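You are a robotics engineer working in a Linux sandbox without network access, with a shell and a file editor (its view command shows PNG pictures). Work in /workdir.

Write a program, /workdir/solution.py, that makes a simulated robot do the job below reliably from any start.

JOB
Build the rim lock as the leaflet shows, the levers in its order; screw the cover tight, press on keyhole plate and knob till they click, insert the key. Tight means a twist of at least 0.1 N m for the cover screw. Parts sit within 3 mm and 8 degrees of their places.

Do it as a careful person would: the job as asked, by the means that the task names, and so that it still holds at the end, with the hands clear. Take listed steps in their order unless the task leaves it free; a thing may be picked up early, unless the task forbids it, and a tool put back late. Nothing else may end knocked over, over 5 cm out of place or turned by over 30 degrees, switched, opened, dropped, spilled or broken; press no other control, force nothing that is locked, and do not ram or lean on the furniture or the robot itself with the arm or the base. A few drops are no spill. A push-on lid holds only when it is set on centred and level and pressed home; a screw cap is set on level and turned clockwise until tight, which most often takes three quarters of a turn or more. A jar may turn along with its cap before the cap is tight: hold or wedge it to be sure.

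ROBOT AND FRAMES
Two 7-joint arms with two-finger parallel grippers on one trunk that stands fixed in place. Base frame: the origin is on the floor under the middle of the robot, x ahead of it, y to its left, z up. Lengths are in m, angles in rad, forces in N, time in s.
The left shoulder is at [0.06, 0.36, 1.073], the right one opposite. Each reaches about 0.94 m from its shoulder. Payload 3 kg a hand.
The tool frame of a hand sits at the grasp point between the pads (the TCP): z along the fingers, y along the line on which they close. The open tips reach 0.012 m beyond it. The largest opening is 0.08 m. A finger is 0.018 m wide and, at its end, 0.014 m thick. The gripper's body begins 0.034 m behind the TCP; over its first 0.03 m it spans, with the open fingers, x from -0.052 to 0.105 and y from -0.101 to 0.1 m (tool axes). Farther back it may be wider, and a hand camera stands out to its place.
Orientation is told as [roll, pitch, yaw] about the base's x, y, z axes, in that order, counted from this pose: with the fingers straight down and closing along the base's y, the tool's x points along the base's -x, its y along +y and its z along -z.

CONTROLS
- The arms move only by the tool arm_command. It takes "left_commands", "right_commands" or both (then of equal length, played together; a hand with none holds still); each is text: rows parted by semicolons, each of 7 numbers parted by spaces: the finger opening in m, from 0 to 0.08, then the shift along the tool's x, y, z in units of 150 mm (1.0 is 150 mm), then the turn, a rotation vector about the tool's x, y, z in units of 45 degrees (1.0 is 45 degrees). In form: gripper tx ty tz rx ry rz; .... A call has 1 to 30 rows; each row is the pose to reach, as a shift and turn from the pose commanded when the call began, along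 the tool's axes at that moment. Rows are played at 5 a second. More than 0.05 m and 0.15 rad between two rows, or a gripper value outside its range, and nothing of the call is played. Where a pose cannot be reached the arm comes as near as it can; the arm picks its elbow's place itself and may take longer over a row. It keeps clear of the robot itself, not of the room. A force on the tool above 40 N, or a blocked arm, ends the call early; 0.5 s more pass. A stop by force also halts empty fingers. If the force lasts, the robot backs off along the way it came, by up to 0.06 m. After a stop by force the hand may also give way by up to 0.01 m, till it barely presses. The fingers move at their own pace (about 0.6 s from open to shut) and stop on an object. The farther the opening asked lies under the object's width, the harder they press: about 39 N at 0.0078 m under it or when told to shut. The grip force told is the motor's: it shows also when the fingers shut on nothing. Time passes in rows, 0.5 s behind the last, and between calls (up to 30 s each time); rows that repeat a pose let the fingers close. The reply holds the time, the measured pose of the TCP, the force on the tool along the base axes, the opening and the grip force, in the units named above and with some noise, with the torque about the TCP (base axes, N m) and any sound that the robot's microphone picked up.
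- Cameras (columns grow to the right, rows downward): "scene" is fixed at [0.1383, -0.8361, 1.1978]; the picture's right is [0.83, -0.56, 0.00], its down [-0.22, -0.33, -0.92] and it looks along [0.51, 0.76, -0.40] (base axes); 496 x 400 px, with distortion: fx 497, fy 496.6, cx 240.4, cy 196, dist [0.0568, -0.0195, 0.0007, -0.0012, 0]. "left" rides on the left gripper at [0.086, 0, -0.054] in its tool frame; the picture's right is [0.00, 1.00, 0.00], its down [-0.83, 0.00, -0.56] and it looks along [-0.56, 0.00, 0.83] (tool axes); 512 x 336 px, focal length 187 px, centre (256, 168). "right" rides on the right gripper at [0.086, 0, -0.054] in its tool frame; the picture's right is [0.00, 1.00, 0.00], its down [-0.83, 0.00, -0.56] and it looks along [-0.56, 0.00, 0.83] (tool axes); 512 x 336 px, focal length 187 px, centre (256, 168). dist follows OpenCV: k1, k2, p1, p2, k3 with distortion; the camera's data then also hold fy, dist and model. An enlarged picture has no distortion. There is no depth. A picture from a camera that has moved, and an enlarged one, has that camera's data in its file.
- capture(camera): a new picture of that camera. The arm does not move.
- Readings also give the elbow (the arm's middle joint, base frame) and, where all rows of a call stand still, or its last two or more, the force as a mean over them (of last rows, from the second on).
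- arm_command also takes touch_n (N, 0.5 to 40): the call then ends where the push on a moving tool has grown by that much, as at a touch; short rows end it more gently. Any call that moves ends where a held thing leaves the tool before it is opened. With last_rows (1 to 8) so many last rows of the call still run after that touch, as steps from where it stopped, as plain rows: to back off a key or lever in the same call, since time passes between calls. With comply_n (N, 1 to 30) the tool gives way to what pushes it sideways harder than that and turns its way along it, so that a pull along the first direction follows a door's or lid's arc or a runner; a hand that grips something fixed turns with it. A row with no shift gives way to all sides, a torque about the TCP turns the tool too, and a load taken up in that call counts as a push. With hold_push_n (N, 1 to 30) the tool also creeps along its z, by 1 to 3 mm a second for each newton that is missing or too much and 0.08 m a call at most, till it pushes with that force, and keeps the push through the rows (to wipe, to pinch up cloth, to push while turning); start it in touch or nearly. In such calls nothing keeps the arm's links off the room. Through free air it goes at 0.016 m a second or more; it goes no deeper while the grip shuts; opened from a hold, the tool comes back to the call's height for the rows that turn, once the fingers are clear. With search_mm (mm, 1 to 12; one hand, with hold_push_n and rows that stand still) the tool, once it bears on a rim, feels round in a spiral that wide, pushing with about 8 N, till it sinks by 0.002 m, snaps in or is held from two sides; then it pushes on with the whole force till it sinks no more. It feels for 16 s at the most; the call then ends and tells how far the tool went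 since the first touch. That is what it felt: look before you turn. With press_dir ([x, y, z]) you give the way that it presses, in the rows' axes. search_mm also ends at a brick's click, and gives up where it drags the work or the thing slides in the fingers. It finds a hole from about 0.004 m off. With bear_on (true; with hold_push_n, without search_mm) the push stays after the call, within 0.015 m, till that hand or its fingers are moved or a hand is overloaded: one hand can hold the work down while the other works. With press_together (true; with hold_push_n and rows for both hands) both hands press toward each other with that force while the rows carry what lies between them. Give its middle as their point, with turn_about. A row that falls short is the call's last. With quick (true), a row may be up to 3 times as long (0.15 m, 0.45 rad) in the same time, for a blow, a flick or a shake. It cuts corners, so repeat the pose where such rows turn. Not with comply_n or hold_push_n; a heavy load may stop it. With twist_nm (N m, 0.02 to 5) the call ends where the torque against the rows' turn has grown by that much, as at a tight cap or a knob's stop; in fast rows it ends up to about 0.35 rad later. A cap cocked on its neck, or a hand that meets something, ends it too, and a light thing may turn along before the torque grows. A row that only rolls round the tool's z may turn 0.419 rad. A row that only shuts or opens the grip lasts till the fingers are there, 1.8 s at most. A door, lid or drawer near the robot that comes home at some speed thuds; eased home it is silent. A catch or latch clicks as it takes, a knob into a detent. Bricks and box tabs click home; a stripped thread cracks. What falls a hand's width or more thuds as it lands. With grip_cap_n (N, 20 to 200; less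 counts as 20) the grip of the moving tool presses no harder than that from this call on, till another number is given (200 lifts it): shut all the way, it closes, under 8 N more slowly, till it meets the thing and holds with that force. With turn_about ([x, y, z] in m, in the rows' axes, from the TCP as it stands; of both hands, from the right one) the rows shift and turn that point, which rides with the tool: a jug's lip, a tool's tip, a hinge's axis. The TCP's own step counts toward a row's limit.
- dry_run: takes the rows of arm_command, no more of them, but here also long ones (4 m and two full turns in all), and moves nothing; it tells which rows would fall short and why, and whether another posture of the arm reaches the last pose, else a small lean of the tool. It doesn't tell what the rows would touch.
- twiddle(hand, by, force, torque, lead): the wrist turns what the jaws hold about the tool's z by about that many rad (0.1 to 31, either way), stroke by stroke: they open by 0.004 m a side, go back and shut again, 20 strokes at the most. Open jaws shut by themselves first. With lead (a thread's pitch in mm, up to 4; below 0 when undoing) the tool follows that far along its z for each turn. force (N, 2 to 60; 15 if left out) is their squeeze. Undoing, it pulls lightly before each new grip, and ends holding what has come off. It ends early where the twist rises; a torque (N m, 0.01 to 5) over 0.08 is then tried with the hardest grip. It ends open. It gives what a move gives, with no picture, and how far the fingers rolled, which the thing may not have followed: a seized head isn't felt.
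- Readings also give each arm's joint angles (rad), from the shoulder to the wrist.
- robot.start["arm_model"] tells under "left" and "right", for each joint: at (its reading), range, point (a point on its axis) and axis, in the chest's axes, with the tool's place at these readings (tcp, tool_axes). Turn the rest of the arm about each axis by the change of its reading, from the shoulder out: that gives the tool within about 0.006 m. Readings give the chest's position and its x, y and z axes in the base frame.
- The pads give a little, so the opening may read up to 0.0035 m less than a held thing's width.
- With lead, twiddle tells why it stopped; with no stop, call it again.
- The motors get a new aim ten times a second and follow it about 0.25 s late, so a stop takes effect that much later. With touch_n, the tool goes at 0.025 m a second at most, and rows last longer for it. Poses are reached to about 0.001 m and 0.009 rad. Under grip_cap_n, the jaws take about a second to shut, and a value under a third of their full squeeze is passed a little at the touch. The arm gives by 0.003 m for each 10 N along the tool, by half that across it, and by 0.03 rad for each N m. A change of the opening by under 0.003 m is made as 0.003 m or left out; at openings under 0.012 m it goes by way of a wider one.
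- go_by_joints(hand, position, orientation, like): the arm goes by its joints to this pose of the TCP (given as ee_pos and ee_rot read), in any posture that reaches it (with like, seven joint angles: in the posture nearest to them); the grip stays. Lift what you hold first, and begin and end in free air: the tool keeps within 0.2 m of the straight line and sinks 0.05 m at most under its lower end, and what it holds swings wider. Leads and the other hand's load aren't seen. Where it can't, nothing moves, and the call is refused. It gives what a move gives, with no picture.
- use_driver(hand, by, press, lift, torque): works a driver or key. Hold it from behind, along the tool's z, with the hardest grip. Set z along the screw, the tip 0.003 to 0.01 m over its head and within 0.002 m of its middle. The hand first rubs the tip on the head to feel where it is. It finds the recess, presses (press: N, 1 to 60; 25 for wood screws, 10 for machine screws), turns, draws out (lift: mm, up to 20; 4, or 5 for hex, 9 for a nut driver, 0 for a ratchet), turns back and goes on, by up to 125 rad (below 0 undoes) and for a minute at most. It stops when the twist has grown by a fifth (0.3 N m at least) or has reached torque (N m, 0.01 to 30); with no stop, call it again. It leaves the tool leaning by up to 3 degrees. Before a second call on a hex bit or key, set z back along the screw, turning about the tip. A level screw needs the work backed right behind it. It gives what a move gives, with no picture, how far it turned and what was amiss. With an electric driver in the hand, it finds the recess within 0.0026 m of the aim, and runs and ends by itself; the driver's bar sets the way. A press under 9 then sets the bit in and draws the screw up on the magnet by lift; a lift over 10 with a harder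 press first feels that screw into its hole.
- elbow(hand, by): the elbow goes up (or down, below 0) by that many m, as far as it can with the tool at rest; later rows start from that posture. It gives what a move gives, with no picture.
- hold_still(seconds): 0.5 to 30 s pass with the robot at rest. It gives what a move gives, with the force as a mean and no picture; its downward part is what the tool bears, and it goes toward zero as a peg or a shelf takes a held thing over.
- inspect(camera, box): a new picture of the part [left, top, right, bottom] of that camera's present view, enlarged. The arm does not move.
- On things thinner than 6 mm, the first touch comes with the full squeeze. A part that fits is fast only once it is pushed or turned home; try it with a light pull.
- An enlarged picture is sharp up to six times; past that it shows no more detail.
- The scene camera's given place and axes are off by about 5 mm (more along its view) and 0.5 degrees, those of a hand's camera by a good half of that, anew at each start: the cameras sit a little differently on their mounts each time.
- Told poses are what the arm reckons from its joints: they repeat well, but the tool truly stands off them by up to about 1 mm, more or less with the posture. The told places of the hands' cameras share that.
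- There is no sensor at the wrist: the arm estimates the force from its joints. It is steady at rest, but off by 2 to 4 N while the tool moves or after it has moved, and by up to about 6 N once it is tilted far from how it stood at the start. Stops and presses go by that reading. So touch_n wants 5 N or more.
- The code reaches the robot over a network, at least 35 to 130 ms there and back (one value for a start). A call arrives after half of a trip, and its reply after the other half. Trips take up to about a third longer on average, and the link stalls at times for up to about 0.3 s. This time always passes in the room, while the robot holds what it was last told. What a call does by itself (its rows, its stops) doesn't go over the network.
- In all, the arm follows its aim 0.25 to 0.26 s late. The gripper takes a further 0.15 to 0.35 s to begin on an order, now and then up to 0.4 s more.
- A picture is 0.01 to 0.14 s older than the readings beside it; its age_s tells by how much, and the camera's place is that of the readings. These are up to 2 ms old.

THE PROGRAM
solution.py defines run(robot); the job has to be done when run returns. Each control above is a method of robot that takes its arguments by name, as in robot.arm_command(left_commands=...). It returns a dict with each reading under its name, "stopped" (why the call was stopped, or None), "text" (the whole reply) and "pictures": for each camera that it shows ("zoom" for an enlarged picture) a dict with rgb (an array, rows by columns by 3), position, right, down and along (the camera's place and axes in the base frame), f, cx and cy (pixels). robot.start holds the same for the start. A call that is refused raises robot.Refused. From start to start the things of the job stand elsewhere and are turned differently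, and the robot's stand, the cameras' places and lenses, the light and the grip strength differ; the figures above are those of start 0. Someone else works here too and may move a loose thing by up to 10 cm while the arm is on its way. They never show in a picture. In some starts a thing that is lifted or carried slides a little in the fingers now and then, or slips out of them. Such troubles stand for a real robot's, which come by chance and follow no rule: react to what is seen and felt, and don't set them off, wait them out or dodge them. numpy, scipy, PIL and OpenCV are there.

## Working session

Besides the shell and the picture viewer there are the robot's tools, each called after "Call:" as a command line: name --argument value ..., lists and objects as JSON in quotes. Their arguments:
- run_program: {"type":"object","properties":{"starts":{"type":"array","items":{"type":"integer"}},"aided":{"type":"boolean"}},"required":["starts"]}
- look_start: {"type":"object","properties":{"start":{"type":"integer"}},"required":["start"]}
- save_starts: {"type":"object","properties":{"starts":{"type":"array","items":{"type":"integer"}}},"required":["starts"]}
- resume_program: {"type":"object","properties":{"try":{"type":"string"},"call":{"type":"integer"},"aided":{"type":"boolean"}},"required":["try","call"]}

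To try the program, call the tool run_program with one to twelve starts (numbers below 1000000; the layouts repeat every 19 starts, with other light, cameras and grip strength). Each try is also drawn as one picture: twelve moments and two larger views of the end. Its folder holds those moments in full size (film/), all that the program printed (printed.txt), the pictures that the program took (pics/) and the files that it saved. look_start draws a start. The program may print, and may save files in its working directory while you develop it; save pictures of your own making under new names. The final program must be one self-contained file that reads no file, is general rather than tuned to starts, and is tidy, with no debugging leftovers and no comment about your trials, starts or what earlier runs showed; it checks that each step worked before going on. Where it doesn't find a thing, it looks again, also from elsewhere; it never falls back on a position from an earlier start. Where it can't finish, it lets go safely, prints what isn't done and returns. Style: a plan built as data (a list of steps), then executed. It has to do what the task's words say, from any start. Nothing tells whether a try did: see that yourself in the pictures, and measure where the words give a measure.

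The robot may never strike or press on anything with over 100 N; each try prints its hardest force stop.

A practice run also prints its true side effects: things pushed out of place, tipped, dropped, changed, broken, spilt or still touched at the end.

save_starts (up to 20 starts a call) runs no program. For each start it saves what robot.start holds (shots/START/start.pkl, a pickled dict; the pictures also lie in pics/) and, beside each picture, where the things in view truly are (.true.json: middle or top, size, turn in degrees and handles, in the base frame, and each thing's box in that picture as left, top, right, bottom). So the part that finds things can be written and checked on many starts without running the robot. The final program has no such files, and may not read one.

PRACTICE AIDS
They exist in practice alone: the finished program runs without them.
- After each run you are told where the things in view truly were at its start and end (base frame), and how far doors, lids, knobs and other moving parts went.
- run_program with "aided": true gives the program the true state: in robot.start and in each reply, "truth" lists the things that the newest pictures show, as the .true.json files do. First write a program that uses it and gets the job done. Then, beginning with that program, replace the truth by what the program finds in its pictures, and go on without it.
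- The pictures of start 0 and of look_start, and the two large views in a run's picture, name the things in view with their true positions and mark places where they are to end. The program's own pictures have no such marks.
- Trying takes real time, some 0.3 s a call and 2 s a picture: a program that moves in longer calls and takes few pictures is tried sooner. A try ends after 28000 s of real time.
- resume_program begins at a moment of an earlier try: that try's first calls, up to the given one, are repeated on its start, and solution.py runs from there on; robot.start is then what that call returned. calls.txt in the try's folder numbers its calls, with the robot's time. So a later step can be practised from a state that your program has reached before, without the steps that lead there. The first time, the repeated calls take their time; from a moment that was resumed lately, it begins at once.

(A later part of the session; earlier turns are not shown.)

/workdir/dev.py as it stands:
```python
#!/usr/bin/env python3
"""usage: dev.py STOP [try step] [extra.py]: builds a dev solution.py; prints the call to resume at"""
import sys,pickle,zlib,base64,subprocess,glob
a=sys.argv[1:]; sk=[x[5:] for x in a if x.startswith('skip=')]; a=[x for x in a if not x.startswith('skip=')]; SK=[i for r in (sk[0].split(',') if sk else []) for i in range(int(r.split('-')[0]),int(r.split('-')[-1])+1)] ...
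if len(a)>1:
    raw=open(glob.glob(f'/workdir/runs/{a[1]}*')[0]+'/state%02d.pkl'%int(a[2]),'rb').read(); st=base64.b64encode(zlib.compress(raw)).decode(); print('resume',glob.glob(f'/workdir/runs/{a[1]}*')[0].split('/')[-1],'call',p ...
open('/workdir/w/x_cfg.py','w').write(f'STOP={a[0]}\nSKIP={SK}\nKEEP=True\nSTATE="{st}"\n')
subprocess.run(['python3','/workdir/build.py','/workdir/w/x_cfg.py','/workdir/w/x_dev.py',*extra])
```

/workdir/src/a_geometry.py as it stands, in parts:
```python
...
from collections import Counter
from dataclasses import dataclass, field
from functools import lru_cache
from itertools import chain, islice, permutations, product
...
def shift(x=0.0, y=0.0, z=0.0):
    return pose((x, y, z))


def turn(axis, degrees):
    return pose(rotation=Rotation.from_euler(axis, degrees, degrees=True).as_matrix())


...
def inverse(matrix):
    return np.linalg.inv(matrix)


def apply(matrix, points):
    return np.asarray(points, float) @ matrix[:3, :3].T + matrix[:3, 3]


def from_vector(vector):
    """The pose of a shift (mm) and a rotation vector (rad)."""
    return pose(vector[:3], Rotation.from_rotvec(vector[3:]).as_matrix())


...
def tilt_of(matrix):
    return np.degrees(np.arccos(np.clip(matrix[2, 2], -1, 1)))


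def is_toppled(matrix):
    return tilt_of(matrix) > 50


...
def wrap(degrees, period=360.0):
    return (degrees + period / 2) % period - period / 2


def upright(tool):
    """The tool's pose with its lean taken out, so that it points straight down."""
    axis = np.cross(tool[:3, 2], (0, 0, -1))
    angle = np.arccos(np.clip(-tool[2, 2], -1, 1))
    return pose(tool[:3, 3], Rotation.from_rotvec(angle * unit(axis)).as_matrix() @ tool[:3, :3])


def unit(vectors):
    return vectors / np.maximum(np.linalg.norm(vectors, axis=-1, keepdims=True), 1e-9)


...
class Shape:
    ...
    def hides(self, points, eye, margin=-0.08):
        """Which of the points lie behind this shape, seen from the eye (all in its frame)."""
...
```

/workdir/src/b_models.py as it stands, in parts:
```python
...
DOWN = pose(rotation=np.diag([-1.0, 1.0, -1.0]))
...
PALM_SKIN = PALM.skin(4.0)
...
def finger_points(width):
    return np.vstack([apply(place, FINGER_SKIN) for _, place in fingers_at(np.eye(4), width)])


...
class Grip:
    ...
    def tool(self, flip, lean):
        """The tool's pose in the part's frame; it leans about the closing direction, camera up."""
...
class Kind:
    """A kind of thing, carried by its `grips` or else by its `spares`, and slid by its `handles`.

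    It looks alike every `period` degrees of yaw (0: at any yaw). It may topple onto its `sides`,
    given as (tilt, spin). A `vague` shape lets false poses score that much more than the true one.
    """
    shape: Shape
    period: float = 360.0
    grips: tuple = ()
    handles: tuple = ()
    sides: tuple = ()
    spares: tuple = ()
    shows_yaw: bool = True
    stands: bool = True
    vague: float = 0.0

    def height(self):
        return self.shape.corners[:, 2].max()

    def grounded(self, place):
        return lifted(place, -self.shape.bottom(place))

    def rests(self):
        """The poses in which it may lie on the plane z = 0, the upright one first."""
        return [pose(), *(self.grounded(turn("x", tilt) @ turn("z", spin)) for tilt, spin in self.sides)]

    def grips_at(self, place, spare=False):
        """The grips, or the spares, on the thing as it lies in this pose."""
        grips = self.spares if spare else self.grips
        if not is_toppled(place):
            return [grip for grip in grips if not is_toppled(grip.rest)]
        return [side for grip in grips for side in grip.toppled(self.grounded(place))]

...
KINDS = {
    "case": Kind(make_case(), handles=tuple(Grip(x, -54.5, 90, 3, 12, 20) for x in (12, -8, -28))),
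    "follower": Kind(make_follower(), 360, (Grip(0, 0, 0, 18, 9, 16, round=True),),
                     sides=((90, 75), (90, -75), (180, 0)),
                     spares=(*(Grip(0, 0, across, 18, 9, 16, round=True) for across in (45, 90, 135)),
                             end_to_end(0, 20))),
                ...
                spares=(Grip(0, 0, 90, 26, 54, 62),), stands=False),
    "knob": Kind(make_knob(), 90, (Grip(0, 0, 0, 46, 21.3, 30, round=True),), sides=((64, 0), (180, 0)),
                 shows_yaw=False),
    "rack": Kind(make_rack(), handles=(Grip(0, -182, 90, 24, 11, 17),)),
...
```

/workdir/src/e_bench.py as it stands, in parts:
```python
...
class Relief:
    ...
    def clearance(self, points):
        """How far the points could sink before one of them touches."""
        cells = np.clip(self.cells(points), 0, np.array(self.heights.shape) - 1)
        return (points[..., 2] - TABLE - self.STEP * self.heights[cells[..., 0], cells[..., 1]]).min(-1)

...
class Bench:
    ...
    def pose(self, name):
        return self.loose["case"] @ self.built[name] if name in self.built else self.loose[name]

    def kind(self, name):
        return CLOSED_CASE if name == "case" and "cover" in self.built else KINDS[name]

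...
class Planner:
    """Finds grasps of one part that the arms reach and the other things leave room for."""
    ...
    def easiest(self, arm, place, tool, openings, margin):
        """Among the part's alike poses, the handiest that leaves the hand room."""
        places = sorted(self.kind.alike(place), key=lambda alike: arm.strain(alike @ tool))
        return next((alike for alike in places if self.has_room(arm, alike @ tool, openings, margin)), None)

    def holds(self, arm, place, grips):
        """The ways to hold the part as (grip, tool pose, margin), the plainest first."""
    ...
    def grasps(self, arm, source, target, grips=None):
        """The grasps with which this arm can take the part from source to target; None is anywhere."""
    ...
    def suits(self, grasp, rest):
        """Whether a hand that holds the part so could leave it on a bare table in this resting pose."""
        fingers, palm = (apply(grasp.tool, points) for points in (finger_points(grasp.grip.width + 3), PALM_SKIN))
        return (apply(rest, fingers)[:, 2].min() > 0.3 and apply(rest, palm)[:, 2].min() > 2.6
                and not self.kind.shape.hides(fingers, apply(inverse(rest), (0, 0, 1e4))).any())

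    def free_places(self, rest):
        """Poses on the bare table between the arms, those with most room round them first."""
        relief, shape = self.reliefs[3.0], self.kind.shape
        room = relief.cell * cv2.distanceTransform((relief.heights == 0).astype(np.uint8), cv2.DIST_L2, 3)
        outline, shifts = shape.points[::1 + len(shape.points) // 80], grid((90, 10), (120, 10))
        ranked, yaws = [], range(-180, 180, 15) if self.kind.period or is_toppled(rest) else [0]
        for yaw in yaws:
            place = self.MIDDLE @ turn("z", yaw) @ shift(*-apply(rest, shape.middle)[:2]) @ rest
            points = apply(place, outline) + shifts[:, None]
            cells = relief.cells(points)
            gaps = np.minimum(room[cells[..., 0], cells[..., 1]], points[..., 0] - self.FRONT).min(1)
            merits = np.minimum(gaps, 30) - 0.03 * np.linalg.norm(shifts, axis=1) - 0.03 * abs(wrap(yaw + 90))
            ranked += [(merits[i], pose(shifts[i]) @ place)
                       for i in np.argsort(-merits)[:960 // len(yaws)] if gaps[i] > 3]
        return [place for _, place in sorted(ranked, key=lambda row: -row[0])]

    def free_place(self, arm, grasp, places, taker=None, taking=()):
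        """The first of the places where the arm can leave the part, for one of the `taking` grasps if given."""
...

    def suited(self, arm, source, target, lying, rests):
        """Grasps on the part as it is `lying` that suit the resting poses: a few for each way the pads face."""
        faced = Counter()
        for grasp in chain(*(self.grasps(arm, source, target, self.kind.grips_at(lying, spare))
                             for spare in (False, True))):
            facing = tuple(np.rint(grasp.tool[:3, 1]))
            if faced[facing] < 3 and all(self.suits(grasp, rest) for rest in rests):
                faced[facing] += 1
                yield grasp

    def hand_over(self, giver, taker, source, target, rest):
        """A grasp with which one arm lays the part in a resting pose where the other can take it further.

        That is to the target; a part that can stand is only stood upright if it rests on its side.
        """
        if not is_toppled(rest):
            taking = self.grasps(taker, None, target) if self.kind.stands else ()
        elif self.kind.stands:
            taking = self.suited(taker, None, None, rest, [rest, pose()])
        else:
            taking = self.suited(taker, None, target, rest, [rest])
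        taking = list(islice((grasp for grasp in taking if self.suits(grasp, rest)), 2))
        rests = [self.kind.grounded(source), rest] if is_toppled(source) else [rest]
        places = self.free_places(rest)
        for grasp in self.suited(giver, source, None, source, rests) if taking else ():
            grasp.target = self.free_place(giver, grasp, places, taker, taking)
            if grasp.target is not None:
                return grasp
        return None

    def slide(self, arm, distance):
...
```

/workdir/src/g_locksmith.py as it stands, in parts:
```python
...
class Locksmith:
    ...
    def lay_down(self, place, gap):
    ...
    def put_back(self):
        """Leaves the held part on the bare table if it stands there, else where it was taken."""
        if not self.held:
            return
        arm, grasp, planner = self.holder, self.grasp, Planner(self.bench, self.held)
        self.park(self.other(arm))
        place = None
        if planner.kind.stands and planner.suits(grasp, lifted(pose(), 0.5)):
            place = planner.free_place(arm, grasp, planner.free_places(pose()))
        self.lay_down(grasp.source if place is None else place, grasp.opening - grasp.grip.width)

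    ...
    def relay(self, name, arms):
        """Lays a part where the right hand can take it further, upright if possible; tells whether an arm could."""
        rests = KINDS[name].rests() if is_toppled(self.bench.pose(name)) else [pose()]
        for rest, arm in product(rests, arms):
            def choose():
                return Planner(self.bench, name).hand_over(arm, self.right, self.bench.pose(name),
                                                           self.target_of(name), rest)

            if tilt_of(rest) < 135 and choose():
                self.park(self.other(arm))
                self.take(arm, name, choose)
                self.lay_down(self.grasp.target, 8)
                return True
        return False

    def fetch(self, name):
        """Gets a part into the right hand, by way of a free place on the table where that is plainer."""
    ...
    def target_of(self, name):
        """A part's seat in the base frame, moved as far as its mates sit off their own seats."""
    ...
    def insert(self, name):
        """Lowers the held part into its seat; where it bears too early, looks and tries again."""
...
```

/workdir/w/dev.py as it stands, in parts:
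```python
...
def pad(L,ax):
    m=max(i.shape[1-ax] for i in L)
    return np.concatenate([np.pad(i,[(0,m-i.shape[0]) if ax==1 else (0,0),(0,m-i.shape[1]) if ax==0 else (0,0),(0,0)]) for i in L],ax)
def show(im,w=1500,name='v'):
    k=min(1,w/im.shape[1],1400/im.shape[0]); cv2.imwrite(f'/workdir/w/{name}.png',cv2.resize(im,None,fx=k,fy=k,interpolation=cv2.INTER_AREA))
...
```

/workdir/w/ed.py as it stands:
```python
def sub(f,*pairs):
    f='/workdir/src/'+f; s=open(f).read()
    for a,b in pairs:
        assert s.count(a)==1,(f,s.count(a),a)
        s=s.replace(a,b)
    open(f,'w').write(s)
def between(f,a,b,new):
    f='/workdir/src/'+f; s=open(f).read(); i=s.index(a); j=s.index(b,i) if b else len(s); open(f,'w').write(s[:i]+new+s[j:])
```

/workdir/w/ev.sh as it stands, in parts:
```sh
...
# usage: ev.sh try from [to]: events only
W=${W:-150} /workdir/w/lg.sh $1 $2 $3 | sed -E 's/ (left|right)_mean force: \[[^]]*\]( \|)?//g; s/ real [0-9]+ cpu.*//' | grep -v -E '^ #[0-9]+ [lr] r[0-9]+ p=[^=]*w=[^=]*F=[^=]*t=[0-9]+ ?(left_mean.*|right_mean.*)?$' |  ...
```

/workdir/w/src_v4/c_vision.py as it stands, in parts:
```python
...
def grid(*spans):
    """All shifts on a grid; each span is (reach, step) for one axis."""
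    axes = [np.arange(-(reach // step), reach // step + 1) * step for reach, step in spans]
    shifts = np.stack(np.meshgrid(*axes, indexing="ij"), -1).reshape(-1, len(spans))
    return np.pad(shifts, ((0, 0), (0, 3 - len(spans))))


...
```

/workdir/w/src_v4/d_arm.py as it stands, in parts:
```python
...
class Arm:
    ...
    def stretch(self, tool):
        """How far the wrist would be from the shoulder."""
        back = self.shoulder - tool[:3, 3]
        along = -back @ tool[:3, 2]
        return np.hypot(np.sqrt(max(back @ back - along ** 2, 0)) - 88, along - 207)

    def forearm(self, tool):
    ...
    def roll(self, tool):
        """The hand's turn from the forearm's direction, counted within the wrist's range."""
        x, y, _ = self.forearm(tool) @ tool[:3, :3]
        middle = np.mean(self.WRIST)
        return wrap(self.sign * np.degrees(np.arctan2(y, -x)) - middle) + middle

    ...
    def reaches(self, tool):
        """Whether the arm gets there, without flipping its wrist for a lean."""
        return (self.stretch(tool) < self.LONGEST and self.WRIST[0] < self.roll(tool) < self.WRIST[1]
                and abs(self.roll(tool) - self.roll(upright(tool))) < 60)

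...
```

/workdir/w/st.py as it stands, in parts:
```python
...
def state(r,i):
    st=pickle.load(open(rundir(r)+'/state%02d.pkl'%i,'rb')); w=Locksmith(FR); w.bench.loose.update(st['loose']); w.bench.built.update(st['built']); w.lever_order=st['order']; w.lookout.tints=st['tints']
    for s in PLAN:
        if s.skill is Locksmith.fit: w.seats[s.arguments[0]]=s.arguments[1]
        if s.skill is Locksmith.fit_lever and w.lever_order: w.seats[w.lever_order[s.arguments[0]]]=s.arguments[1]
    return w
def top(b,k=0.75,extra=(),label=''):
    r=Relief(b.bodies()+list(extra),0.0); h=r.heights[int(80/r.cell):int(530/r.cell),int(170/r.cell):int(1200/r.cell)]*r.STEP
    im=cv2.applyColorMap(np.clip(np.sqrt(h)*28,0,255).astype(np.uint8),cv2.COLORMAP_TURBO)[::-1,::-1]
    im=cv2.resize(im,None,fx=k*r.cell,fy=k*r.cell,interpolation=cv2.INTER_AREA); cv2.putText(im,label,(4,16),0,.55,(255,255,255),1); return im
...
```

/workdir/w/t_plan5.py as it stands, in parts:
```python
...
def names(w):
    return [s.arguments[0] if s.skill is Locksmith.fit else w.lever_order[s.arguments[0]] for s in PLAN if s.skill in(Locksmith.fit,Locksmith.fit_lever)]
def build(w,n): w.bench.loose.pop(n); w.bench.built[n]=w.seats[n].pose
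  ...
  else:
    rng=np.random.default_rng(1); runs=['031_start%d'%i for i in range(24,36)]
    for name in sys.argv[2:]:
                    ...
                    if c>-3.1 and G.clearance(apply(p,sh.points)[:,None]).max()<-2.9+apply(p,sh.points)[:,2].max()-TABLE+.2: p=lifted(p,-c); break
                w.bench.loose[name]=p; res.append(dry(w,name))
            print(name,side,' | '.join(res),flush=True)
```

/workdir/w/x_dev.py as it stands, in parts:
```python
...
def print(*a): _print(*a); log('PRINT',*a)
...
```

```bash
cd /workdir/w; cat > /tmp/e.py <<'E'
import sys; sys.path.insert(0,'/workdir/w')
from ed import *
sub('d_arm.py',('''        """How far the wrist would be from the shoulder."""
        back = self.shoulder - tool[:3, 3]
        along = -back @ tool[:3, 2]
        return np.hypot(np.sqrt(max(back @ back - along ** 2, 0)) - 88, along - 207)
''','''        """How far the wrist would be from the shoulder, for one pose or for many."""
        out = tool[..., :3, 3] - self.shoulder
        along = (out * tool[..., :3, 2]).sum(-1)
        return np.hypot(np.sqrt(np.abs((out * out).sum(-1) - along ** 2)) - 88, along - 207)
'''))
between('e_bench.py','    def free_places(','    def suited(','''    def free_place(self, rest, *holds):
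        """A pose on the bare table with much room round it, which is good for each (arm, grasp) of the holds."""
        relief, shape = self.reliefs[3.0], self.kind.shape
        room = relief.cell * cv2.distanceTransform((relief.heights == 0).astype(np.uint8), cv2.DIST_L2, 3)
        outline, shifts = shape.points[::1 + len(shape.points) // 80], grid((100, 10), (200, 10))
        moves, ranked = np.array([pose(move) for move in shifts]), []
        for yaw in range(-180, 180, 15):
            place = self.MIDDLE @ turn("z", yaw) @ shift(*-apply(rest, shape.middle)[:2]) @ rest
            points = apply(place, outline) + shifts[:, None]
            cells = relief.cells(points)
            gaps = np.minimum(room[cells[..., 0], cells[..., 1]], points[..., 0] - self.FRONT).min(1)
            good = np.flatnonzero(gaps > 3)
            for arm, grasp in holds:
                good = good[arm.stretch(moves[good] @ place @ grasp.tool) < arm.LONGEST]
                good = good[relief.clearance(apply(place @ grasp.tool, PALM_SKIN[::16]) + shifts[good, None]) > 2.5]
            merits = np.minimum(gaps, 30) - 0.05 * np.linalg.norm(shifts, axis=1) - 0.03 * abs(wrap(yaw + 90))
            ranked += [(merits[i], moves[i] @ place) for i in good[np.argsort(-merits[good])[:15]]]
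        for _, place in sorted(ranked, key=lambda row: -row[0]):
            places = [self.easiest(arm, place, grasp.tool, [grasp.grip.width + 12], self.ROOMY) for arm, grasp in holds]
            if all(place is not None for place in places):
                return places[0]
        return None

''')
sub('e_bench.py',('''        places = self.free_places(rest)
        for grasp in self.suited(giver, source, None, source, rests) if taking else ():
            grasp.target = self.free_place(giver, grasp, places, taker, taking)
            if grasp.target is not None:
                return grasp
''','''        for grasp in self.suited(giver, source, None, source, rests) if taking else ():
            for other in taking:
                grasp.target = self.free_place(rest, (giver, grasp), (taker, other))
                if grasp.target is not None:
                    return grasp
'''),("if faced[facing] < 3 and","if faced[facing] < 2 and"))
sub('g_locksmith.py',("planner.free_place(arm, grasp, planner.free_places(pose()))","planner.free_place(pose(), (arm, grasp))"))
E
python3 /tmp/e.py; (timeout 500 python3 t_plan5.py all 030_start20 030_start21 030_start22 030_start23 031_start{24..35} > /tmp/a.txt 2>&1 &) ; timeout 400 python3 t_plan5.py 6 latch bolt; cut -c1-250 /tmp/a.txt
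```

```text
latch 0 r0/0 | r0/0 | l0>0,r0/0 | r0/0 | l0>0,r0/0 | r0/0
latch (90, 0) r0*19>90,r33*39>0,r0/0(13s) | r0*39>90,r33*39>0,r0/0(13s) | r12*19>90,r33*39>0,r0/0(14s) | r3*39>90,r0*39>90,r0*39>90,r0*39>90,FAIL(44s) | r0*39>90,r33*39>0,r0/0(14s) | r0*39>90,r33*39>0,r0/0(14s)
030_start20 foll:l0>0,r6/6 latc:l0>0,r0/0 snib:r0/0 spri:r18/18 bolt:S,l0>0,r0/0 link:r0/0 red :l0>0,r0/0 yell:l0>0,r0/0 gree:r0/0 blue:l0>0,r0/0 whit:l0>0,r0/0 cove:r0/0 firs:r0/0 seco:r0/0 spin:r3/3 keyh:r0/0 rose:l0>0,r3/3 key:r3/0 knob:r3/3
030_start21 foll:l0>0,r0/0 latc:S,l6>0,r0/0 snib:r0/0 spri:r18/18 bolt:l9>0,r0/0 link:r0/0 red :r3/3 yell:l0>0,r0/0 gree:r0/0 blue:l0>0,r3/3 whit:l0>0,r0/0 cove:r0/0 firs:r0/0 seco:r0/0 spin:r0/0 keyh:r0/0 rose:l0>0,r0/0 key:r3/0 knob:r0/0
030_start22 foll:l0>0,r3/3 latc:l0>0,r0/0 snib:r0/0 spri:r18/18 bolt:S,l6>0,r0/0 link:r0/0 red :l0>0,r0/0 yell:l0>0,r0/0 gree:r0/0 blue:l0>0,r3/3 whit:l0>0,r0/0 cove:r0/0 firs:r0/0 seco:r0/0 spin:r3/3 keyh:r0/0 rose:l0>0,r3/3 key:r3/0 knob:r3/3
030_start23 foll:l0>0,r6/6 latc:l0>0,r0/0 snib:r9/9 spri:r18/18 bolt:l21>0,r0/0 link:r0/0 red :l0>0,r0/0 yell:l0>0,r0/0 gree:r0/0 blue:l0>0,r3/3 whit:l0>0,r0/0 cove:r0/0 firs:r0/0 seco:r0/0 spin:r6/6 keyh:r0/0 rose:l0>0,r6/6 key:r3/0 knob:r6/6
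031_start24 foll:l0>0,r6/6 latc:l0>0,r0/0 snib:r0/0 spri:r18/18 bolt:S,l0>0,r0/0 link:r0/0 red :l0>0,r0/0 yell:l0>0,r0/0 gree:r0/0 blue:l0>0,r0/0 whit:l0>0,r0/0 cove:r0/0 firs:r0/0 seco:r0/0 spin:r3/3 keyh:r0/0 rose:l0>0,r3/3 key:r3/0 knob:r3/3
031_start25 foll:l0>0,r6/6 latc:l21>0,r0/0 snib:r0/0 spri:r18/18 bolt:l6>0,r0/0 link:r0/0 red :l0>0,r0/0 yell:l0>0,r0/0 gree:r0/0 blue:l0>0,r3/3 whit:l0>0,r0/0 cove:r0/0 firs:r0/0 seco:r0/0 spin:r6/6 keyh:r0/0 rose:l0>0,r6/6 key:r3/0 knob:r6/6
031_start26 foll:l3>0,r0/0 latc:l0>0,r0/0 snib:r6/6 spri:r18/18 bolt:l0>0,r0/0 link:r0/0 red :r0/0 yell:l0>0,r0/0 gree:r0/0 blue:l0>0,r0/0 whit:l0>0,r0/0 cove:r0/0 firs:r0/0 seco:r0/0 spin:r0/0 keyh:r0/0 rose:l0>0,r0/0 key:r3/0 knob:r0/0
031_start27 foll:l0>0,r3/3 latc:l12>0,r0/0 snib:r0/0 spri:r18/18 bolt:S,l0>0,r0/0 link:r0/0 red :r0/0 yell:l0>0,r0/0 gree:r0/0 blue:l0>0,r3/3 whit:l0>0,r0/0 cove:r0/0 firs:r0/0 seco:r0/0 spin:r3/3 keyh:r0/0 rose:l0>0,r3/3 key:r3/0 knob:r3/3
031_start28 foll:l0>0,r0/0 latc:S,l0>0,r0/0 snib:r0/0 spri:r18/18 bolt:S,l6>0,r0/0 link:r0/0 red :l0>0,r0/0 yell:l0>0,r0/0 gree:r0/0 blue:l0>0,r3/3 whit:l0>0,r0/0 cove:r0/0 firs:r0/0 seco:r0/0 spin:r0/0 keyh:r6/6 rose:l0>0,r0/0 key:r3/0 knob:r0/0
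031_start29 foll:l0>0,r12/12 latc:S,l9>0,r0/0 snib:r6/6 spri:r18/18 bolt:l9>0,r0/0 link:r9/9 red :l0>0,r0/0 yell:l0>0,r0/0 gree:r0/0 blue:l0>0,r0/0 whit:l0>0,r0/0 cove:r0/0 firs:r0/0 seco:r0/0 spin:r9/9 keyh:r0/0 rose:l0>0,r9/9 key:r3/0 knob:r9/9
031_start30 foll:l0>0,r0/0 latc:l0>0,r0/0 snib:r0/0 spri:r18/18 bolt:l6>0,r0/0 link:r0/0 red :l0>0,r0/0 yell:l0>0,r0/0 gree:r0/0 blue:l0>0,r0/0 whit:l0>0,r0/0 cove:r0/0 firs:r0/0 seco:r0/0 spin:r0/0 keyh:r0/0 rose:l0>0,r0/0 key:r3/0 knob:r0/0
031_start31 foll:l6>0,r3/3 latc:S,l3>0,r0/0 snib:r0/0 spri:r18/18 bolt:l12>0,r0/0 link:r0/0 red :l0>0,r0/0 yell:l0>0,r0/0 gree:r0/0 blue:l0>0,r3/3 whit:l0>0,r0/0 cove:r0/0 firs:r0/0 seco:r0/0 spin:r3/3 keyh:r0/0 rose:l0>0,r3/3 key:r3/0 knob:r3/3
031_start32 foll:l0>0,r3/3 latc:l6>0,r0/0 snib:r6/6 spri:r18/18 bolt:l15>0,r0/0 link:r0/0 red :l0>0,r0/0 yell:l0>0,r0/0 gree:r0/0 blue:l0>0,r0/0 whit:l0>0,r0/0 cove:r0/0 firs:r0/0 seco:r0/0 spin:r3/3 keyh:r0/0 rose:l0>0,r3/3 key:r3/0 knob:r3/3
031_start33 foll:l0>0,r9/9 latc:S,l0>0,r0/0 snib:r12/12 spri:r18/18 bolt:l18>0,r0/0 link:r0/0 red :r0/0 yell:l0>0,r0/0 gree:r0/0 blue:l0>0,r0/0 whit:l0>0,r0/0 cove:r0/0 firs:r0/0 seco:r0/0 spin:r6/6 keyh:r0/0 rose:r6/6 key:r3/0 knob:r6/6
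031_start34 foll:l0>0,r9/9 latc:l6>0,r0/0 snib:r0/0 spri:r18/18 bolt:l6>0,r0/0 link:r0/0 red :l0>0,r0/0 yell:l0>0,r0/0 gree:r0/0 blue:l0>0,r3/3 whit:l0>0,r0/0 cove:r0/0 firs:r0/0 seco:r0/0 spin:r6/6 keyh:r0/0 rose:l0>0,r6/6 key:r3/0 knob:r6/6
031_start35 foll:l0>0,r0/0 latc:l15>0,r0/0 snib:r0/0 spri:r18/18 bolt:l21>0,r0/0 link:r0/0 red :l0>0,r0/0 yell:l0>0,r0/0 gree:r0/0 blue:l0>0,r0/0 whit:l0>0,r0/0 cove:r0/0 firs:r3/3 seco:r0/0 spin:r0/0 keyh:r0/0 rose:l0>0,r0/0 key:r3/0 knob:r0/0
```

```bash
cd /workdir/w; cat > /tmp/x.py <<'E'
import sys; sys.path.insert(0,'/workdir/w')
from t_plan5 import *
name='latch'; kind=KINDS[name]; T=[]
for run in ['031_start26','031_start33']:
    w=state(run,4); b=w.bench
    for n in names(w):
        if n==name: break
        build(w,n)
    P=Planner(b,name); T.append(top(b))
    rest=kind.rests()[1]
    taking=list(islice(P.suited(w.right,None,None,rest,[rest,pose()]),2)); g=taking[0]
    print(g.tool, apply(g.tool,PALM_SKIN)[:,2].min(),apply(rest@g.tool,PALM_SKIN)[:,2].min(), np.percentile(apply(g.tool,PALM_SKIN)[:,2],[1,5,10,20,40]))
    for yaw in range(-180,180,15):
        t=P.MIDDLE@turn('z',yaw)@shift(-40)@g.tool; t2=P.MIDDLE@turn('z',yaw)@shift(-40)@rest@g.tool
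        print(yaw,[(round(a.stretch(x)),round(a.roll(x)),round(a.roll(upright(x))),int(a.reaches(x))) for x in (t,t2) for a in (w.right,w.left)]) if run[-1]=='6' else 0
    t0=time.time(); print(P.free_place(pose(),(w.right,g)),time.time()-t0)
show(pad(T,1))
E
timeout 280 python3 /tmp/x.py latch
```

```text
[[-0.   -1.    0.   69.5 ]
 [-0.54  0.   -0.84  9.52]
 [ 0.84 -0.   -0.54 23.27]
 [ 0.    0.    0.    1.  ]] 3.6246014045395825 7.157988773228004 [10.38 27.44 31.52 42.23 63.29]
-180 [(574, -55, -122, 0), (734, 48, 59, 0), (711, 226, -124, 0), (559, 104, 62, 1)]
-165 [(610, -55, -106, 1), (777, 38, 44, 0), (676, -127, -109, 0), (539, 94, 46, 1)]
-150 [(655, -54, -91, 1), (813, 27, 29, 0), (640, -119, -93, 0), (528, 79, 30, 1)]
-135 [(704, -55, -75, 1), (838, 13, 14, 0), (607, -111, -78, 0), (527, 53, 14, 1)]
-120 [(752, -49, -60, 0), (851, -1, -1, 0), (578, -102, -62, 1), (532, -5, -1, 1)]
-105 [(796, -39, -44, 0), (851, -15, -16, 0), (558, -91, -46, 1), (542, -54, -17, 1)]
-90 [(832, -27, -29, 0), (839, -28, -30, 0), (547, -76, -30, 1), (558, -76, -32, 1)]
-75 [(857, -14, -14, 0), (815, -40, -45, 0), (545, -49, -15, 1), (580, -89, -47, 1)]
-60 [(871, 1, 1, 0), (783, -49, -59, 0), (550, 3, 1, 1), (607, -98, -62, 1)]
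-45 [(871, 15, 16, 0), (743, -58, -74, 0), (560, 50, 16, 1), (639, -106, -76, 0)]
-30 [(859, 28, 30, 0), (700, -61, -88, 1), (576, 72, 31, 1), (671, -113, -91, 0)]
-15 [(835, 40, 45, 0), (656, -59, -102, 1), (599, 86, 46, 1), (703, -120, -105, 0)]
0 [(803, 50, 59, 0), (615, -59, -117, 1), (626, 96, 61, 1), (731, -129, -119, 0)]
15 [(763, 58, 73, 0), (580, -57, -132, 0), (658, 104, 76, 1), (753, 220, 227, 0)]
30 [(720, 65, 88, 0), (557, -53, 214, 0), (690, 111, 90, 1), (769, 208, 212, 0)]
45 [(675, 63, 102, 1), (548, -42, 199, 0), (722, 117, 105, 0), (777, 196, 198, 0)]
60 [(634, 62, 117, 1), (548, -11, 184, 0), (750, 128, 119, 0), (776, 183, 184, 0)]
75 [(600, 60, 131, 0), (537, 29, 168, 0), (773, 140, 133, 0), (766, 170, 169, 0)]
90 [(576, 57, 146, 0), (527, 46, 153, 0), (789, 152, 148, 0), (748, 158, 154, 0)]
105 [(566, 46, 161, 0), (533, 51, 138, 0), (797, 164, 162, 0), (722, 145, 139, 0)]
120 [(566, 14, 176, 0), (556, 53, 122, 0), (796, 177, 176, 0), (691, 137, 124, 1)]
135 [(555, -32, 191, 0), (592, 52, 106, 1), (786, 190, 191, 0), (656, 129, 109, 1)]
150 [(545, -49, 207, 0), (637, 51, 91, 1), (768, 202, 206, 0), (620, 121, 93, 1)]
165 [(551, -54, 222, 0), (686, 51, 75, 1), (742, 215, 221, 0), (587, 113, 78, 1)]
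None 0.11459946632385254
[[-0.   -1.    0.   69.5 ]
 [-0.54  0.   -0.84  9.52]
 [ 0.84 -0.   -0.54 23.27]
 [ 0.    0.    0.    1.  ]] 3.6246014045395825 7.157988773228004 [10.38 27.44 31.52 42.23 63.29]
None 0.12551665306091309
```

View /workdir/w/v.png

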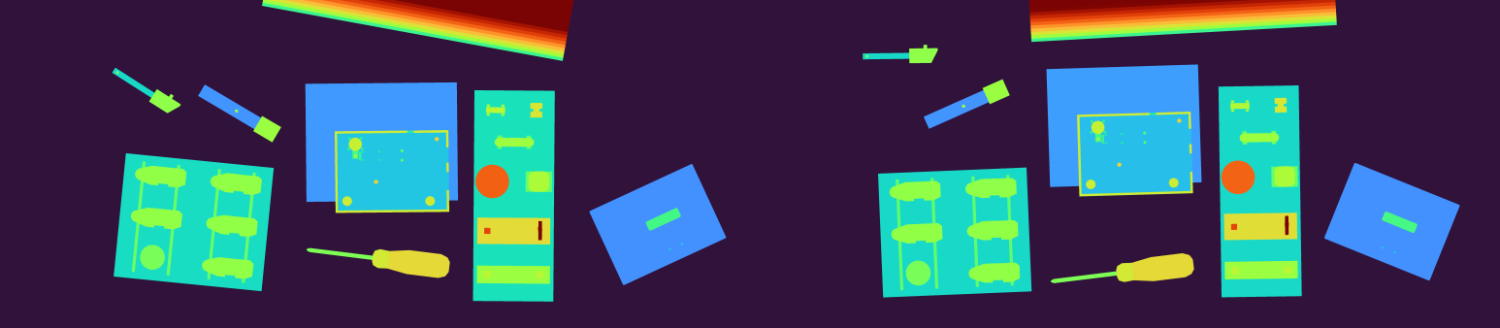

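```bash
cd /workdir/w; cat > /tmp/e.py <<'E'
import sys; sys.path.insert(0,'/workdir/w')
from ed import *
sub('a_geometry.py',("from dataclasses import dataclass, field\n","from dataclasses import dataclass, field, replace\n"))
sub('b_models.py',
('''    given as (tilt, spin). A `vague` shape lets false poses score that much more than the true one.
''','''    given as (tilt, spin); from a tilt of `tips_back` it falls onto its base, if it `stands` at all.
    A `vague` shape lets false poses score that much more than the true one.
'''),
("    stands: bool = True\n","    stands: bool = True\n    tips_back: float = 25.0\n"),
('''    def grips_at(self''','''    def righted(self, place):
        """The nearest pose on the plane z = 0 from which the toppled thing falls onto its base."""
        axis = unit(np.cross(place[2, :3], (0, 0, 1)))
        return self.grounded(from_vector(np.r_[0, 0, 0, np.radians(self.tips_back) * axis]))

    def grips_at(self'''),
('''sides=((64, 0), (180, 0)),
                 shows_yaw=False),''','''sides=((64, 0), (180, 0)),
                 shows_yaw=False, tips_back=0),'''))
between('e_bench.py','        if not is_toppled(rest):\n            taking','        rests = [self.kind.grounded(source)','''        if not is_toppled(rest):
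            taking = (replace(grasp, tool=inverse(rest) @ grasp.tool) for grasp in self.grasps(taker, None, target)
                      if self.kind.stands and self.suits(grasp, pose()))
        elif self.kind.stands:
            taking = self.suited(taker, None, None, rest, [rest, self.kind.righted(rest)])
        else:
            taking = self.suited(taker, None, target, rest, [rest])
        taking = list(islice(taking, 2))
''')
sub('g_locksmith.py',('''        rests = KINDS[name].rests() if is_toppled(self.bench.pose(name)) else [pose()]
''','''        kind, lying = KINDS[name], self.bench.pose(name)
        rests = [kind.righted(lying), *kind.rests()[1:]] if is_toppled(lying) else [pose()]
'''),('''                self.lay_down(self.grasp.target, 8)
                return True
''','''                self.lay_down(self.grasp.target, 8)
                if not is_toppled(rest):
                    self.bench.loose[name] = self.grasp.target @ inverse(rest)
                return True
'''))
E
python3 /tmp/e.py; (timeout 400 python3 t_plan5.py 5 bolt follower > /tmp/a.txt 2>&1 &) ; timeout 300 python3 t_plan5.py 6 latch; cut -c1-250 /tmp/a.txt
```

```text
latch 0 r0/0 | r0/0 | l0>0,r0/0 | r0/0 | l0>0,r0/0 | r0/0
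latch (90, 0) r0*19>90,r0*39>90,r0*39>90,r0*39>90,FAIL(33s) | r6*39>25,r0/0 | r12*19>90,r6*39>25,r0/0(10s) | r3*39>90,r0*39>90,r0*39>90,r0*39>90,FAIL(32s) | r6*39>25,r0/0 | r6*39>25,r0/0
latch (90, 172.6) r6*39>25,r0/0 | r0*19>90,r0*19>90,r0*19>90,r0*19>90,FAIL(72s) | FAIL(14s) | FAIL(14s) | r0*19>90,r0*19>90,r0*19>90,r0*19>90,FAIL(68s) | r0*19>90,r6*39>25,r0/0(20s)
bolt 0 r0/0 | r0/0 | l0>0,r0/0 | r0/0 | r0/0
bolt (90, 0) r0*30>90,r0*30>90,r0*30>90,r0*30>90,FAIL(30s) | r6*30>25,r0/0 | r0*30>90,r0*30>90,r0*30>90,r0*30>90,FAIL(31s) | r0*30>90,r0*30>90,r0*30>90,r0*30>90,FAIL(33s) | r0*20>90,r6*30>25,r0/0(10s)
bolt (90, 180) r0*30>90,r0*30>90,r0*30>90,r0*30>90,FAIL(56s) | l6*30>25,r0/0 | r6*30>25,r0/0 | r6*30>25,r0/0 | r9*30>25,r0/0
follower 0 l0*18>0,r9/9 | l0>0,r12/12 | r3/3 | FAIL | r9/9
follower (90, 75) r30*18>90,r12*18>25,r0/0(15s) | r12*18>90,r12*18>25,r9/9(12s) | r12*18>25,r0/0 | FAIL(38s) | l12*18>25,r3/3
```

```bash
cd /workdir/w; pkill -f t_plan5; cat > /tmp/e.py <<'E'
import sys; sys.path.insert(0,'/workdir/w')
from ed import *
between('e_bench.py','        fingers, palm = (apply(grasp.tool','    def free_place(','''        if tilt_of(rest @ grasp.tool @ DOWN) > 37:
            return False
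        fingers, palm = (apply(grasp.tool, points) for points in (finger_points(grasp.grip.width + 3), PALM_SKIN))
        return (apply(rest, fingers)[:, 2].min() > 0.3 and apply(rest, palm)[:, 2].min() > 2.6
                and not self.kind.shape.hides(fingers, apply(inverse(rest), (0, 0, 1e4))).any())

''')
E
python3 /tmp/e.py; sed -i 's/w.bench.loose\[name\]=p; res.append(dry(w,name))/w.bench.loose[name]=p; im=top(w.bench,label=name); res.append(dry(w,name)); "FAIL" in res[-1] and cv2.imwrite("\/tmp\/f_%s_%d_%d.png"%(name[:4],side and side[1],k),im)/' t_plan5.py; rm -f /tmp/f_*.png; (timeout 300 python3 t_plan5.py 5 bolt follower > /tmp/a.txt 2>&1 &) ; timeout 300 python3 t_plan5.py 6 latch; sleep 30; cut -c1-250 /tmp/a.txt; ls /tmp/f_*
```

```text
latch 0 r0/0 | r0/0 | l0>0,r0/0 | r0/0 | l0>0,r0/0 | r0/0
latch (90, 0) r0*19>90,r30*39>25,r0/0(11s) | r0*39>90,r30*39>25,r0/0(12s) | r12*19>90,r30*39>25,r0/0(12s) | r3*39>90,r30*39>25,r0/0(13s) | r0*39>90,r30*39>25,r0/0(12s) | r0*39>90,r30*39>25,r0/0(12s)
latch (90, 172.6) l30*39>25,r0/0(6s) | r0*19>90,r0*19>90,r0*19>90,r0*19>90,FAIL(70s) | FAIL(15s) | FAIL(15s) | r0*19>90,r0*19>90,r0*19>90,r0*19>90,FAIL(71s) | r0*19>90,r30*39>25,r0/0(23s)
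bolt 0 r0/0 | r0/0 | l0>0,r0/0 | r0/0 | r0/0
bolt (90, 0) r0*30>90,r30*30>25,r0/0(10s) | r0*30>90,r30*30>25,r0/0(11s) | r0*30>90,r30*30>25,r0/0(10s) | r0*30>90,r30*30>25,r0/0(11s) | r0*20>90,r30*30>25,r0/0(12s)
bolt (90, 180) r0*30>90,r30*30>25,r0/0(17s) | r0*30>90,r30*30>25,r0/0(20s) | l30*30>25,r0/0(7s) | r3*30>90,r30*30>25,r0/0(12s) | r30*30>25,r0/0
follower 0 l0*18>0,r9/9 | l0>0,r12/12 | r3/3 | FAIL | r9/9
follower (90, 75) r30*18>90,r30*18>25,r0/0(16s) | r12*18>90,r30*18>25,r9/9(13s) | r12*18>90,r30*18>25,r0/0(18s) | FAIL(37s) | l12*18>90,r30*18>25,r3/3(17s)
/tmp/f_foll_0_3.png
/tmp/f_foll_75_3.png
/tmp/f_latc_172_1.png
/tmp/f_latc_172_2.png
/tmp/f_latc_172_3.png
/tmp/f_latc_172_4.png
```

```bash
cd /workdir/w; python3 -c "
from dev import *
T=[cv2.imread(f) for f in sorted(glob.glob('/tmp/f_*.png'))]
show(pad([pad(T[i:i+2],1) for i in range(0,len(T),2)],0),1560)"; cat > /tmp/x.py <<'E'
import sys; sys.path.insert(0,'/workdir/w')
from t_plan5 import *
name='latch'; kind=KINDS[name]
w=state('031_start29',4); b=w.bench; build(w,'follower')
P=Planner(b,name); rest=kind.rests()[2]
print(rest, kind.righted(rest))
for g in P.suited(w.right,None,None,rest,[rest,kind.righted(rest)]): print(np.array([g.grip.x,g.grip.y,g.grip.width,g.grip.tips,g.grip.level]),tilt_of(rest@g.tool@DOWN),tilt_of(kind.righted(rest)@g.tool@DOWN))
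print()
for g in P.suited(w.right,None,None,rest,[rest]): print(np.array([g.grip.x,g.grip.y,g.grip.width,g.grip.tips,g.grip.level]),tilt_of(rest@g.tool@DOWN))
E
python3 /tmp/x.py
```

```text
[[-0.99 -0.13  0.    0.  ]
 [ 0.   -0.   -1.    0.  ]
 [ 0.13 -0.99  0.    5.77]
 [ 0.    0.    0.    1.  ]] [[ 1.    0.01 -0.05  0.  ]
 [ 0.01  0.91  0.42  0.  ]
 [ 0.05 -0.42  0.91  2.44]
 [ 0.    0.    0.    1.  ]]
[-69.37 -20.    39.     2.25  11.25] 29.99999999999998 34.999999999999986
[-69.37 -20.    39.     4.25  11.25] 29.99999999999998 34.999999999999986

[-69.37 -18.    39.     2.25  11.25] 0.0
[-69.37 -18.    39.     2.25  11.25] 0.0
[-69.37 -18.    39.     4.25  11.25] 0.0
[-69.37 -18.    39.     4.25  11.25] 0.0
[-61.48  -9.5   19.     4.76  13.76] 0.0
[-61.48  -9.5   19.     6.76  13.76] 0.0
[-61.48  -9.5   19.     4.76  13.76] 0.0
[-61.48  -9.5   19.     6.76  13.76] 0.0
```

View /workdir/w/v.png

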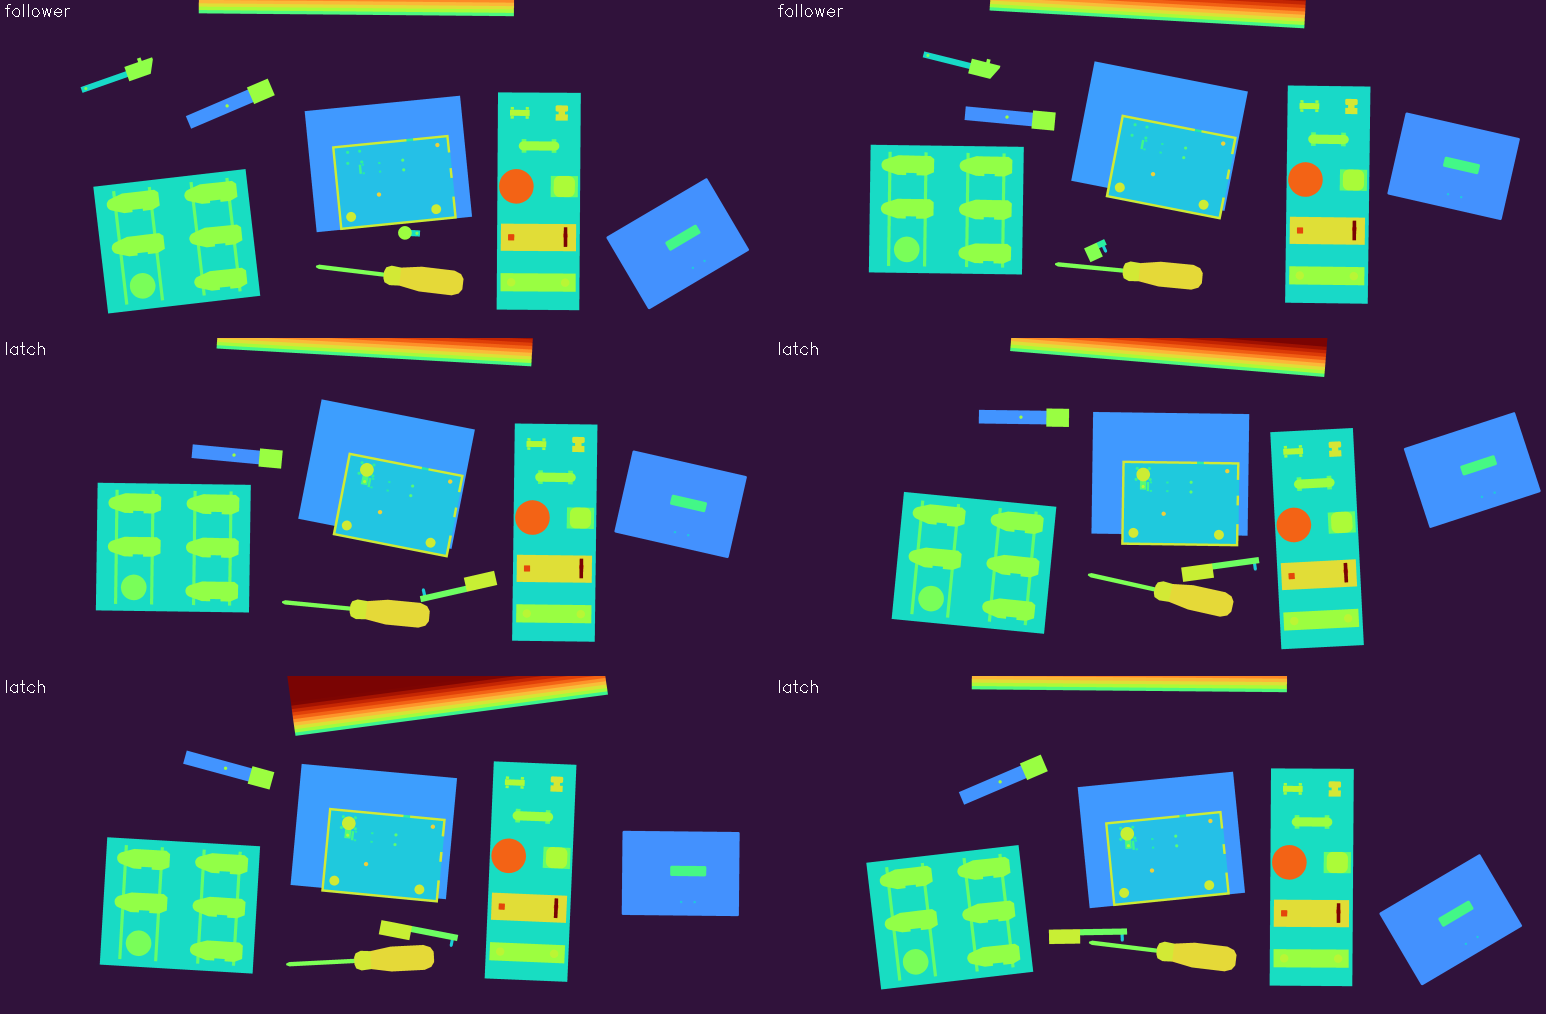

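```bash
cd /workdir/w; cat > /tmp/x.py <<'E'
import sys; sys.path.insert(0,'/workdir/w')
from t_plan5 import *
name='latch'; kind=KINDS[name]
for run in ['031_start%d'%i for i in range(24,36)]:
    w=state(run,4); b=w.bench; build(w,'follower')
    P=Planner(b,name); out=[]
    final=list(islice(P.grasps(w.right,None,w.target_of(name)),2))
    for rest in kind.rests()[1:]:
        up=kind.righted(rest)
        G=list(P.suited(w.right,None,None,rest,[rest,up]))
        f=replace(final[0],tool=inverse(up)@final[0].tool)
        p=P.free_place(rest,(w.right,G[0])); 
        b.loose[name]=p; G2=list(Planner(b,name).suited(w.right,p,None,p,[kind.grounded(p),kind.righted(p)])) if p is not None else []
        out.append((p is not None,len(G2),[P.free_place(up,(a,G[0])) is not None for a in (w.right,w.left)],[P.free_place(up,(a,G[0]),(w.right,f)) is not None for a in (w.right,w.left)]))
    print(run,out,flush=True)
E
python3 /tmp/x.py
```

```text
031_start24 [(True, 2, [True, True], [True, True]), (True, 2, [True, True], [True, True])]
031_start25 [(True, 2, [True, True], [True, True]), (True, 2, [True, True], [True, True])]
031_start26 [(True, 2, [True, True], [True, True]), (True, 2, [True, True], [True, True])]
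031_start27 [(True, 2, [True, True], [True, True]), (True, 2, [True, True], [True, True])]
031_start28 [(True, 2, [True, True], [True, True]), (True, 2, [True, True], [True, True])]
031_start29 [(True, 2, [True, True], [True, True]), (True, 2, [True, True], [True, True])]
031_start30 [(True, 2, [True, True], [True, True]), (True, 0, [True, True], [True, True])]
031_start31 [(True, 2, [True, True], [True, True]), (True, 2, [True, True], [True, True])]
031_start32 [(True, 2, [True, True], [True, True]), (True, 0, [True, True], [True, True])]
031_start33 [(True, 2, [True, True], [True, True]), (True, 2, [True, True], [True, True])]
031_start34 [(True, 2, [True, True], [True, True]), (True, 2, [True, True], [True, True])]
031_start35 [(True, 2, [True, True], [True, True]), (True, 0, [True, True], [True, True])]
```

```bash
cd /workdir/w; python3 - <<'E'
from ed import *
sub('e_bench.py',("hides(fingers, apply(inverse(rest), (0, 0, 1e4))).any())","hides(fingers, 1e4 * rest[2, :3]).any())"))
E
rm -f /tmp/f_*.png; (timeout 330 python3 t_plan5.py 4 spindle "first screw" key knob > /tmp/a.txt 2>&1 &) ; timeout 330 python3 t_plan5.py 3 "red lever" rose link spring "keyhole plate" snib; cut -c1-250 /tmp/a.txt; ls /tmp/f_*
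```

```text
red lever 0 FAIL | r0/0 | l0*70>0,r0/0
rose 0 r3/3 | r3/3 | r6/6
link 0 r0/0 | r0/0 | FAIL
spring 0 FAIL | FAIL | FAIL
keyhole plate 0 r0/0 | r0/0 | FAIL
snib 0 r12/12 | r0/0 | r12/12
snib (90, 0) FAIL(13s) | FAIL(14s) | FAIL(10s)
snib (90, 90) l30*20>25,r0/0 | FAIL(8s) | r9*20>90,r30*20>25,r12/12(7s)
snib (90, 180) FAIL(21s) | FAIL(24s) | r0*16>90,r30*16>25,r0/0(13s)
snib (90, 270) FAIL(11s) | r0*20>90,r30*20>25,r0/0(13s) | r3*20>90,r30*20>25,r0/0(15s)
spindle 0 r9/9 | r0/0 | r0/0 | r3/3
spindle (90, 0) r0*8>90,r33*8/57 | r33*8/57 | r0*8>90,r33*8/57 | FAIL
first screw 0 r0/0 | r0/0 | r0/0 | r0/0
first screw (75, 0) FAIL | FAIL | r15*11/60 | r15*11/60
key 0 r0/0 | r0/0 | r0/0 | r0/0
key (90, 90) r0*26>90,r0*26>90,r0*26>90,r0*26>90,FAIL | FAIL | FAIL | r0*26>90,r0*26>90,r0*26>90,r0*26>90,FAIL
key (90, 270) FAIL | FAIL | FAIL | FAIL
knob 0 r3/3 | r6/6 | r0/0 | r9/9
knob (64, 0) FAIL | FAIL | FAIL | r6*46>64,r27*46>0,r0/0
/tmp/f_firs_0_0.png
/tmp/f_firs_0_1.png
/tmp/f_key_270_0.png
/tmp/f_key_270_1.png
/tmp/f_key_270_2.png
/tmp/f_key_270_3.png
/tmp/f_key_90_0.png
/tmp/f_key_90_1.png
/tmp/f_key_90_2.png
/tmp/f_key_90_3.png
/tmp/f_keyh_0_2.png
/tmp/f_knob_0_0.png
/tmp/f_knob_0_1.png
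/tmp/f_knob_0_2.png
/tmp/f_link_0_2.png
/tmp/f_red _0_0.png
/tmp/f_snib_0_0.png
/tmp/f_snib_0_1.png
/tmp/f_snib_0_2.png
/tmp/f_snib_180_0.png
/tmp/f_snib_180_1.png
/tmp/f_snib_270_0.png
/tmp/f_snib_90_1.png
/tmp/f_spin_0_3.png
/tmp/f_spri_0_0.png
/tmp/f_spri_0_1.png
/tmp/f_spri_0_2.png
```

```bash
cd /workdir/w; python3 -c "
from dev import *
T=[cv2.imread('/tmp/f_%s.png'%f)[40:,200:700] for f in 'firs_0_0 firs_0_1 keyh_0_2 knob_0_0 knob_0_1 knob_0_2 link_0_2 snib_0_0 spin_0_3 spri_0_0 spri_0_1'.split()+['red _0_0']]
show(pad([pad(T[i:i+3],1) for i in range(0,len(T),3)],0),1560)"
```

```text
(no output)
```

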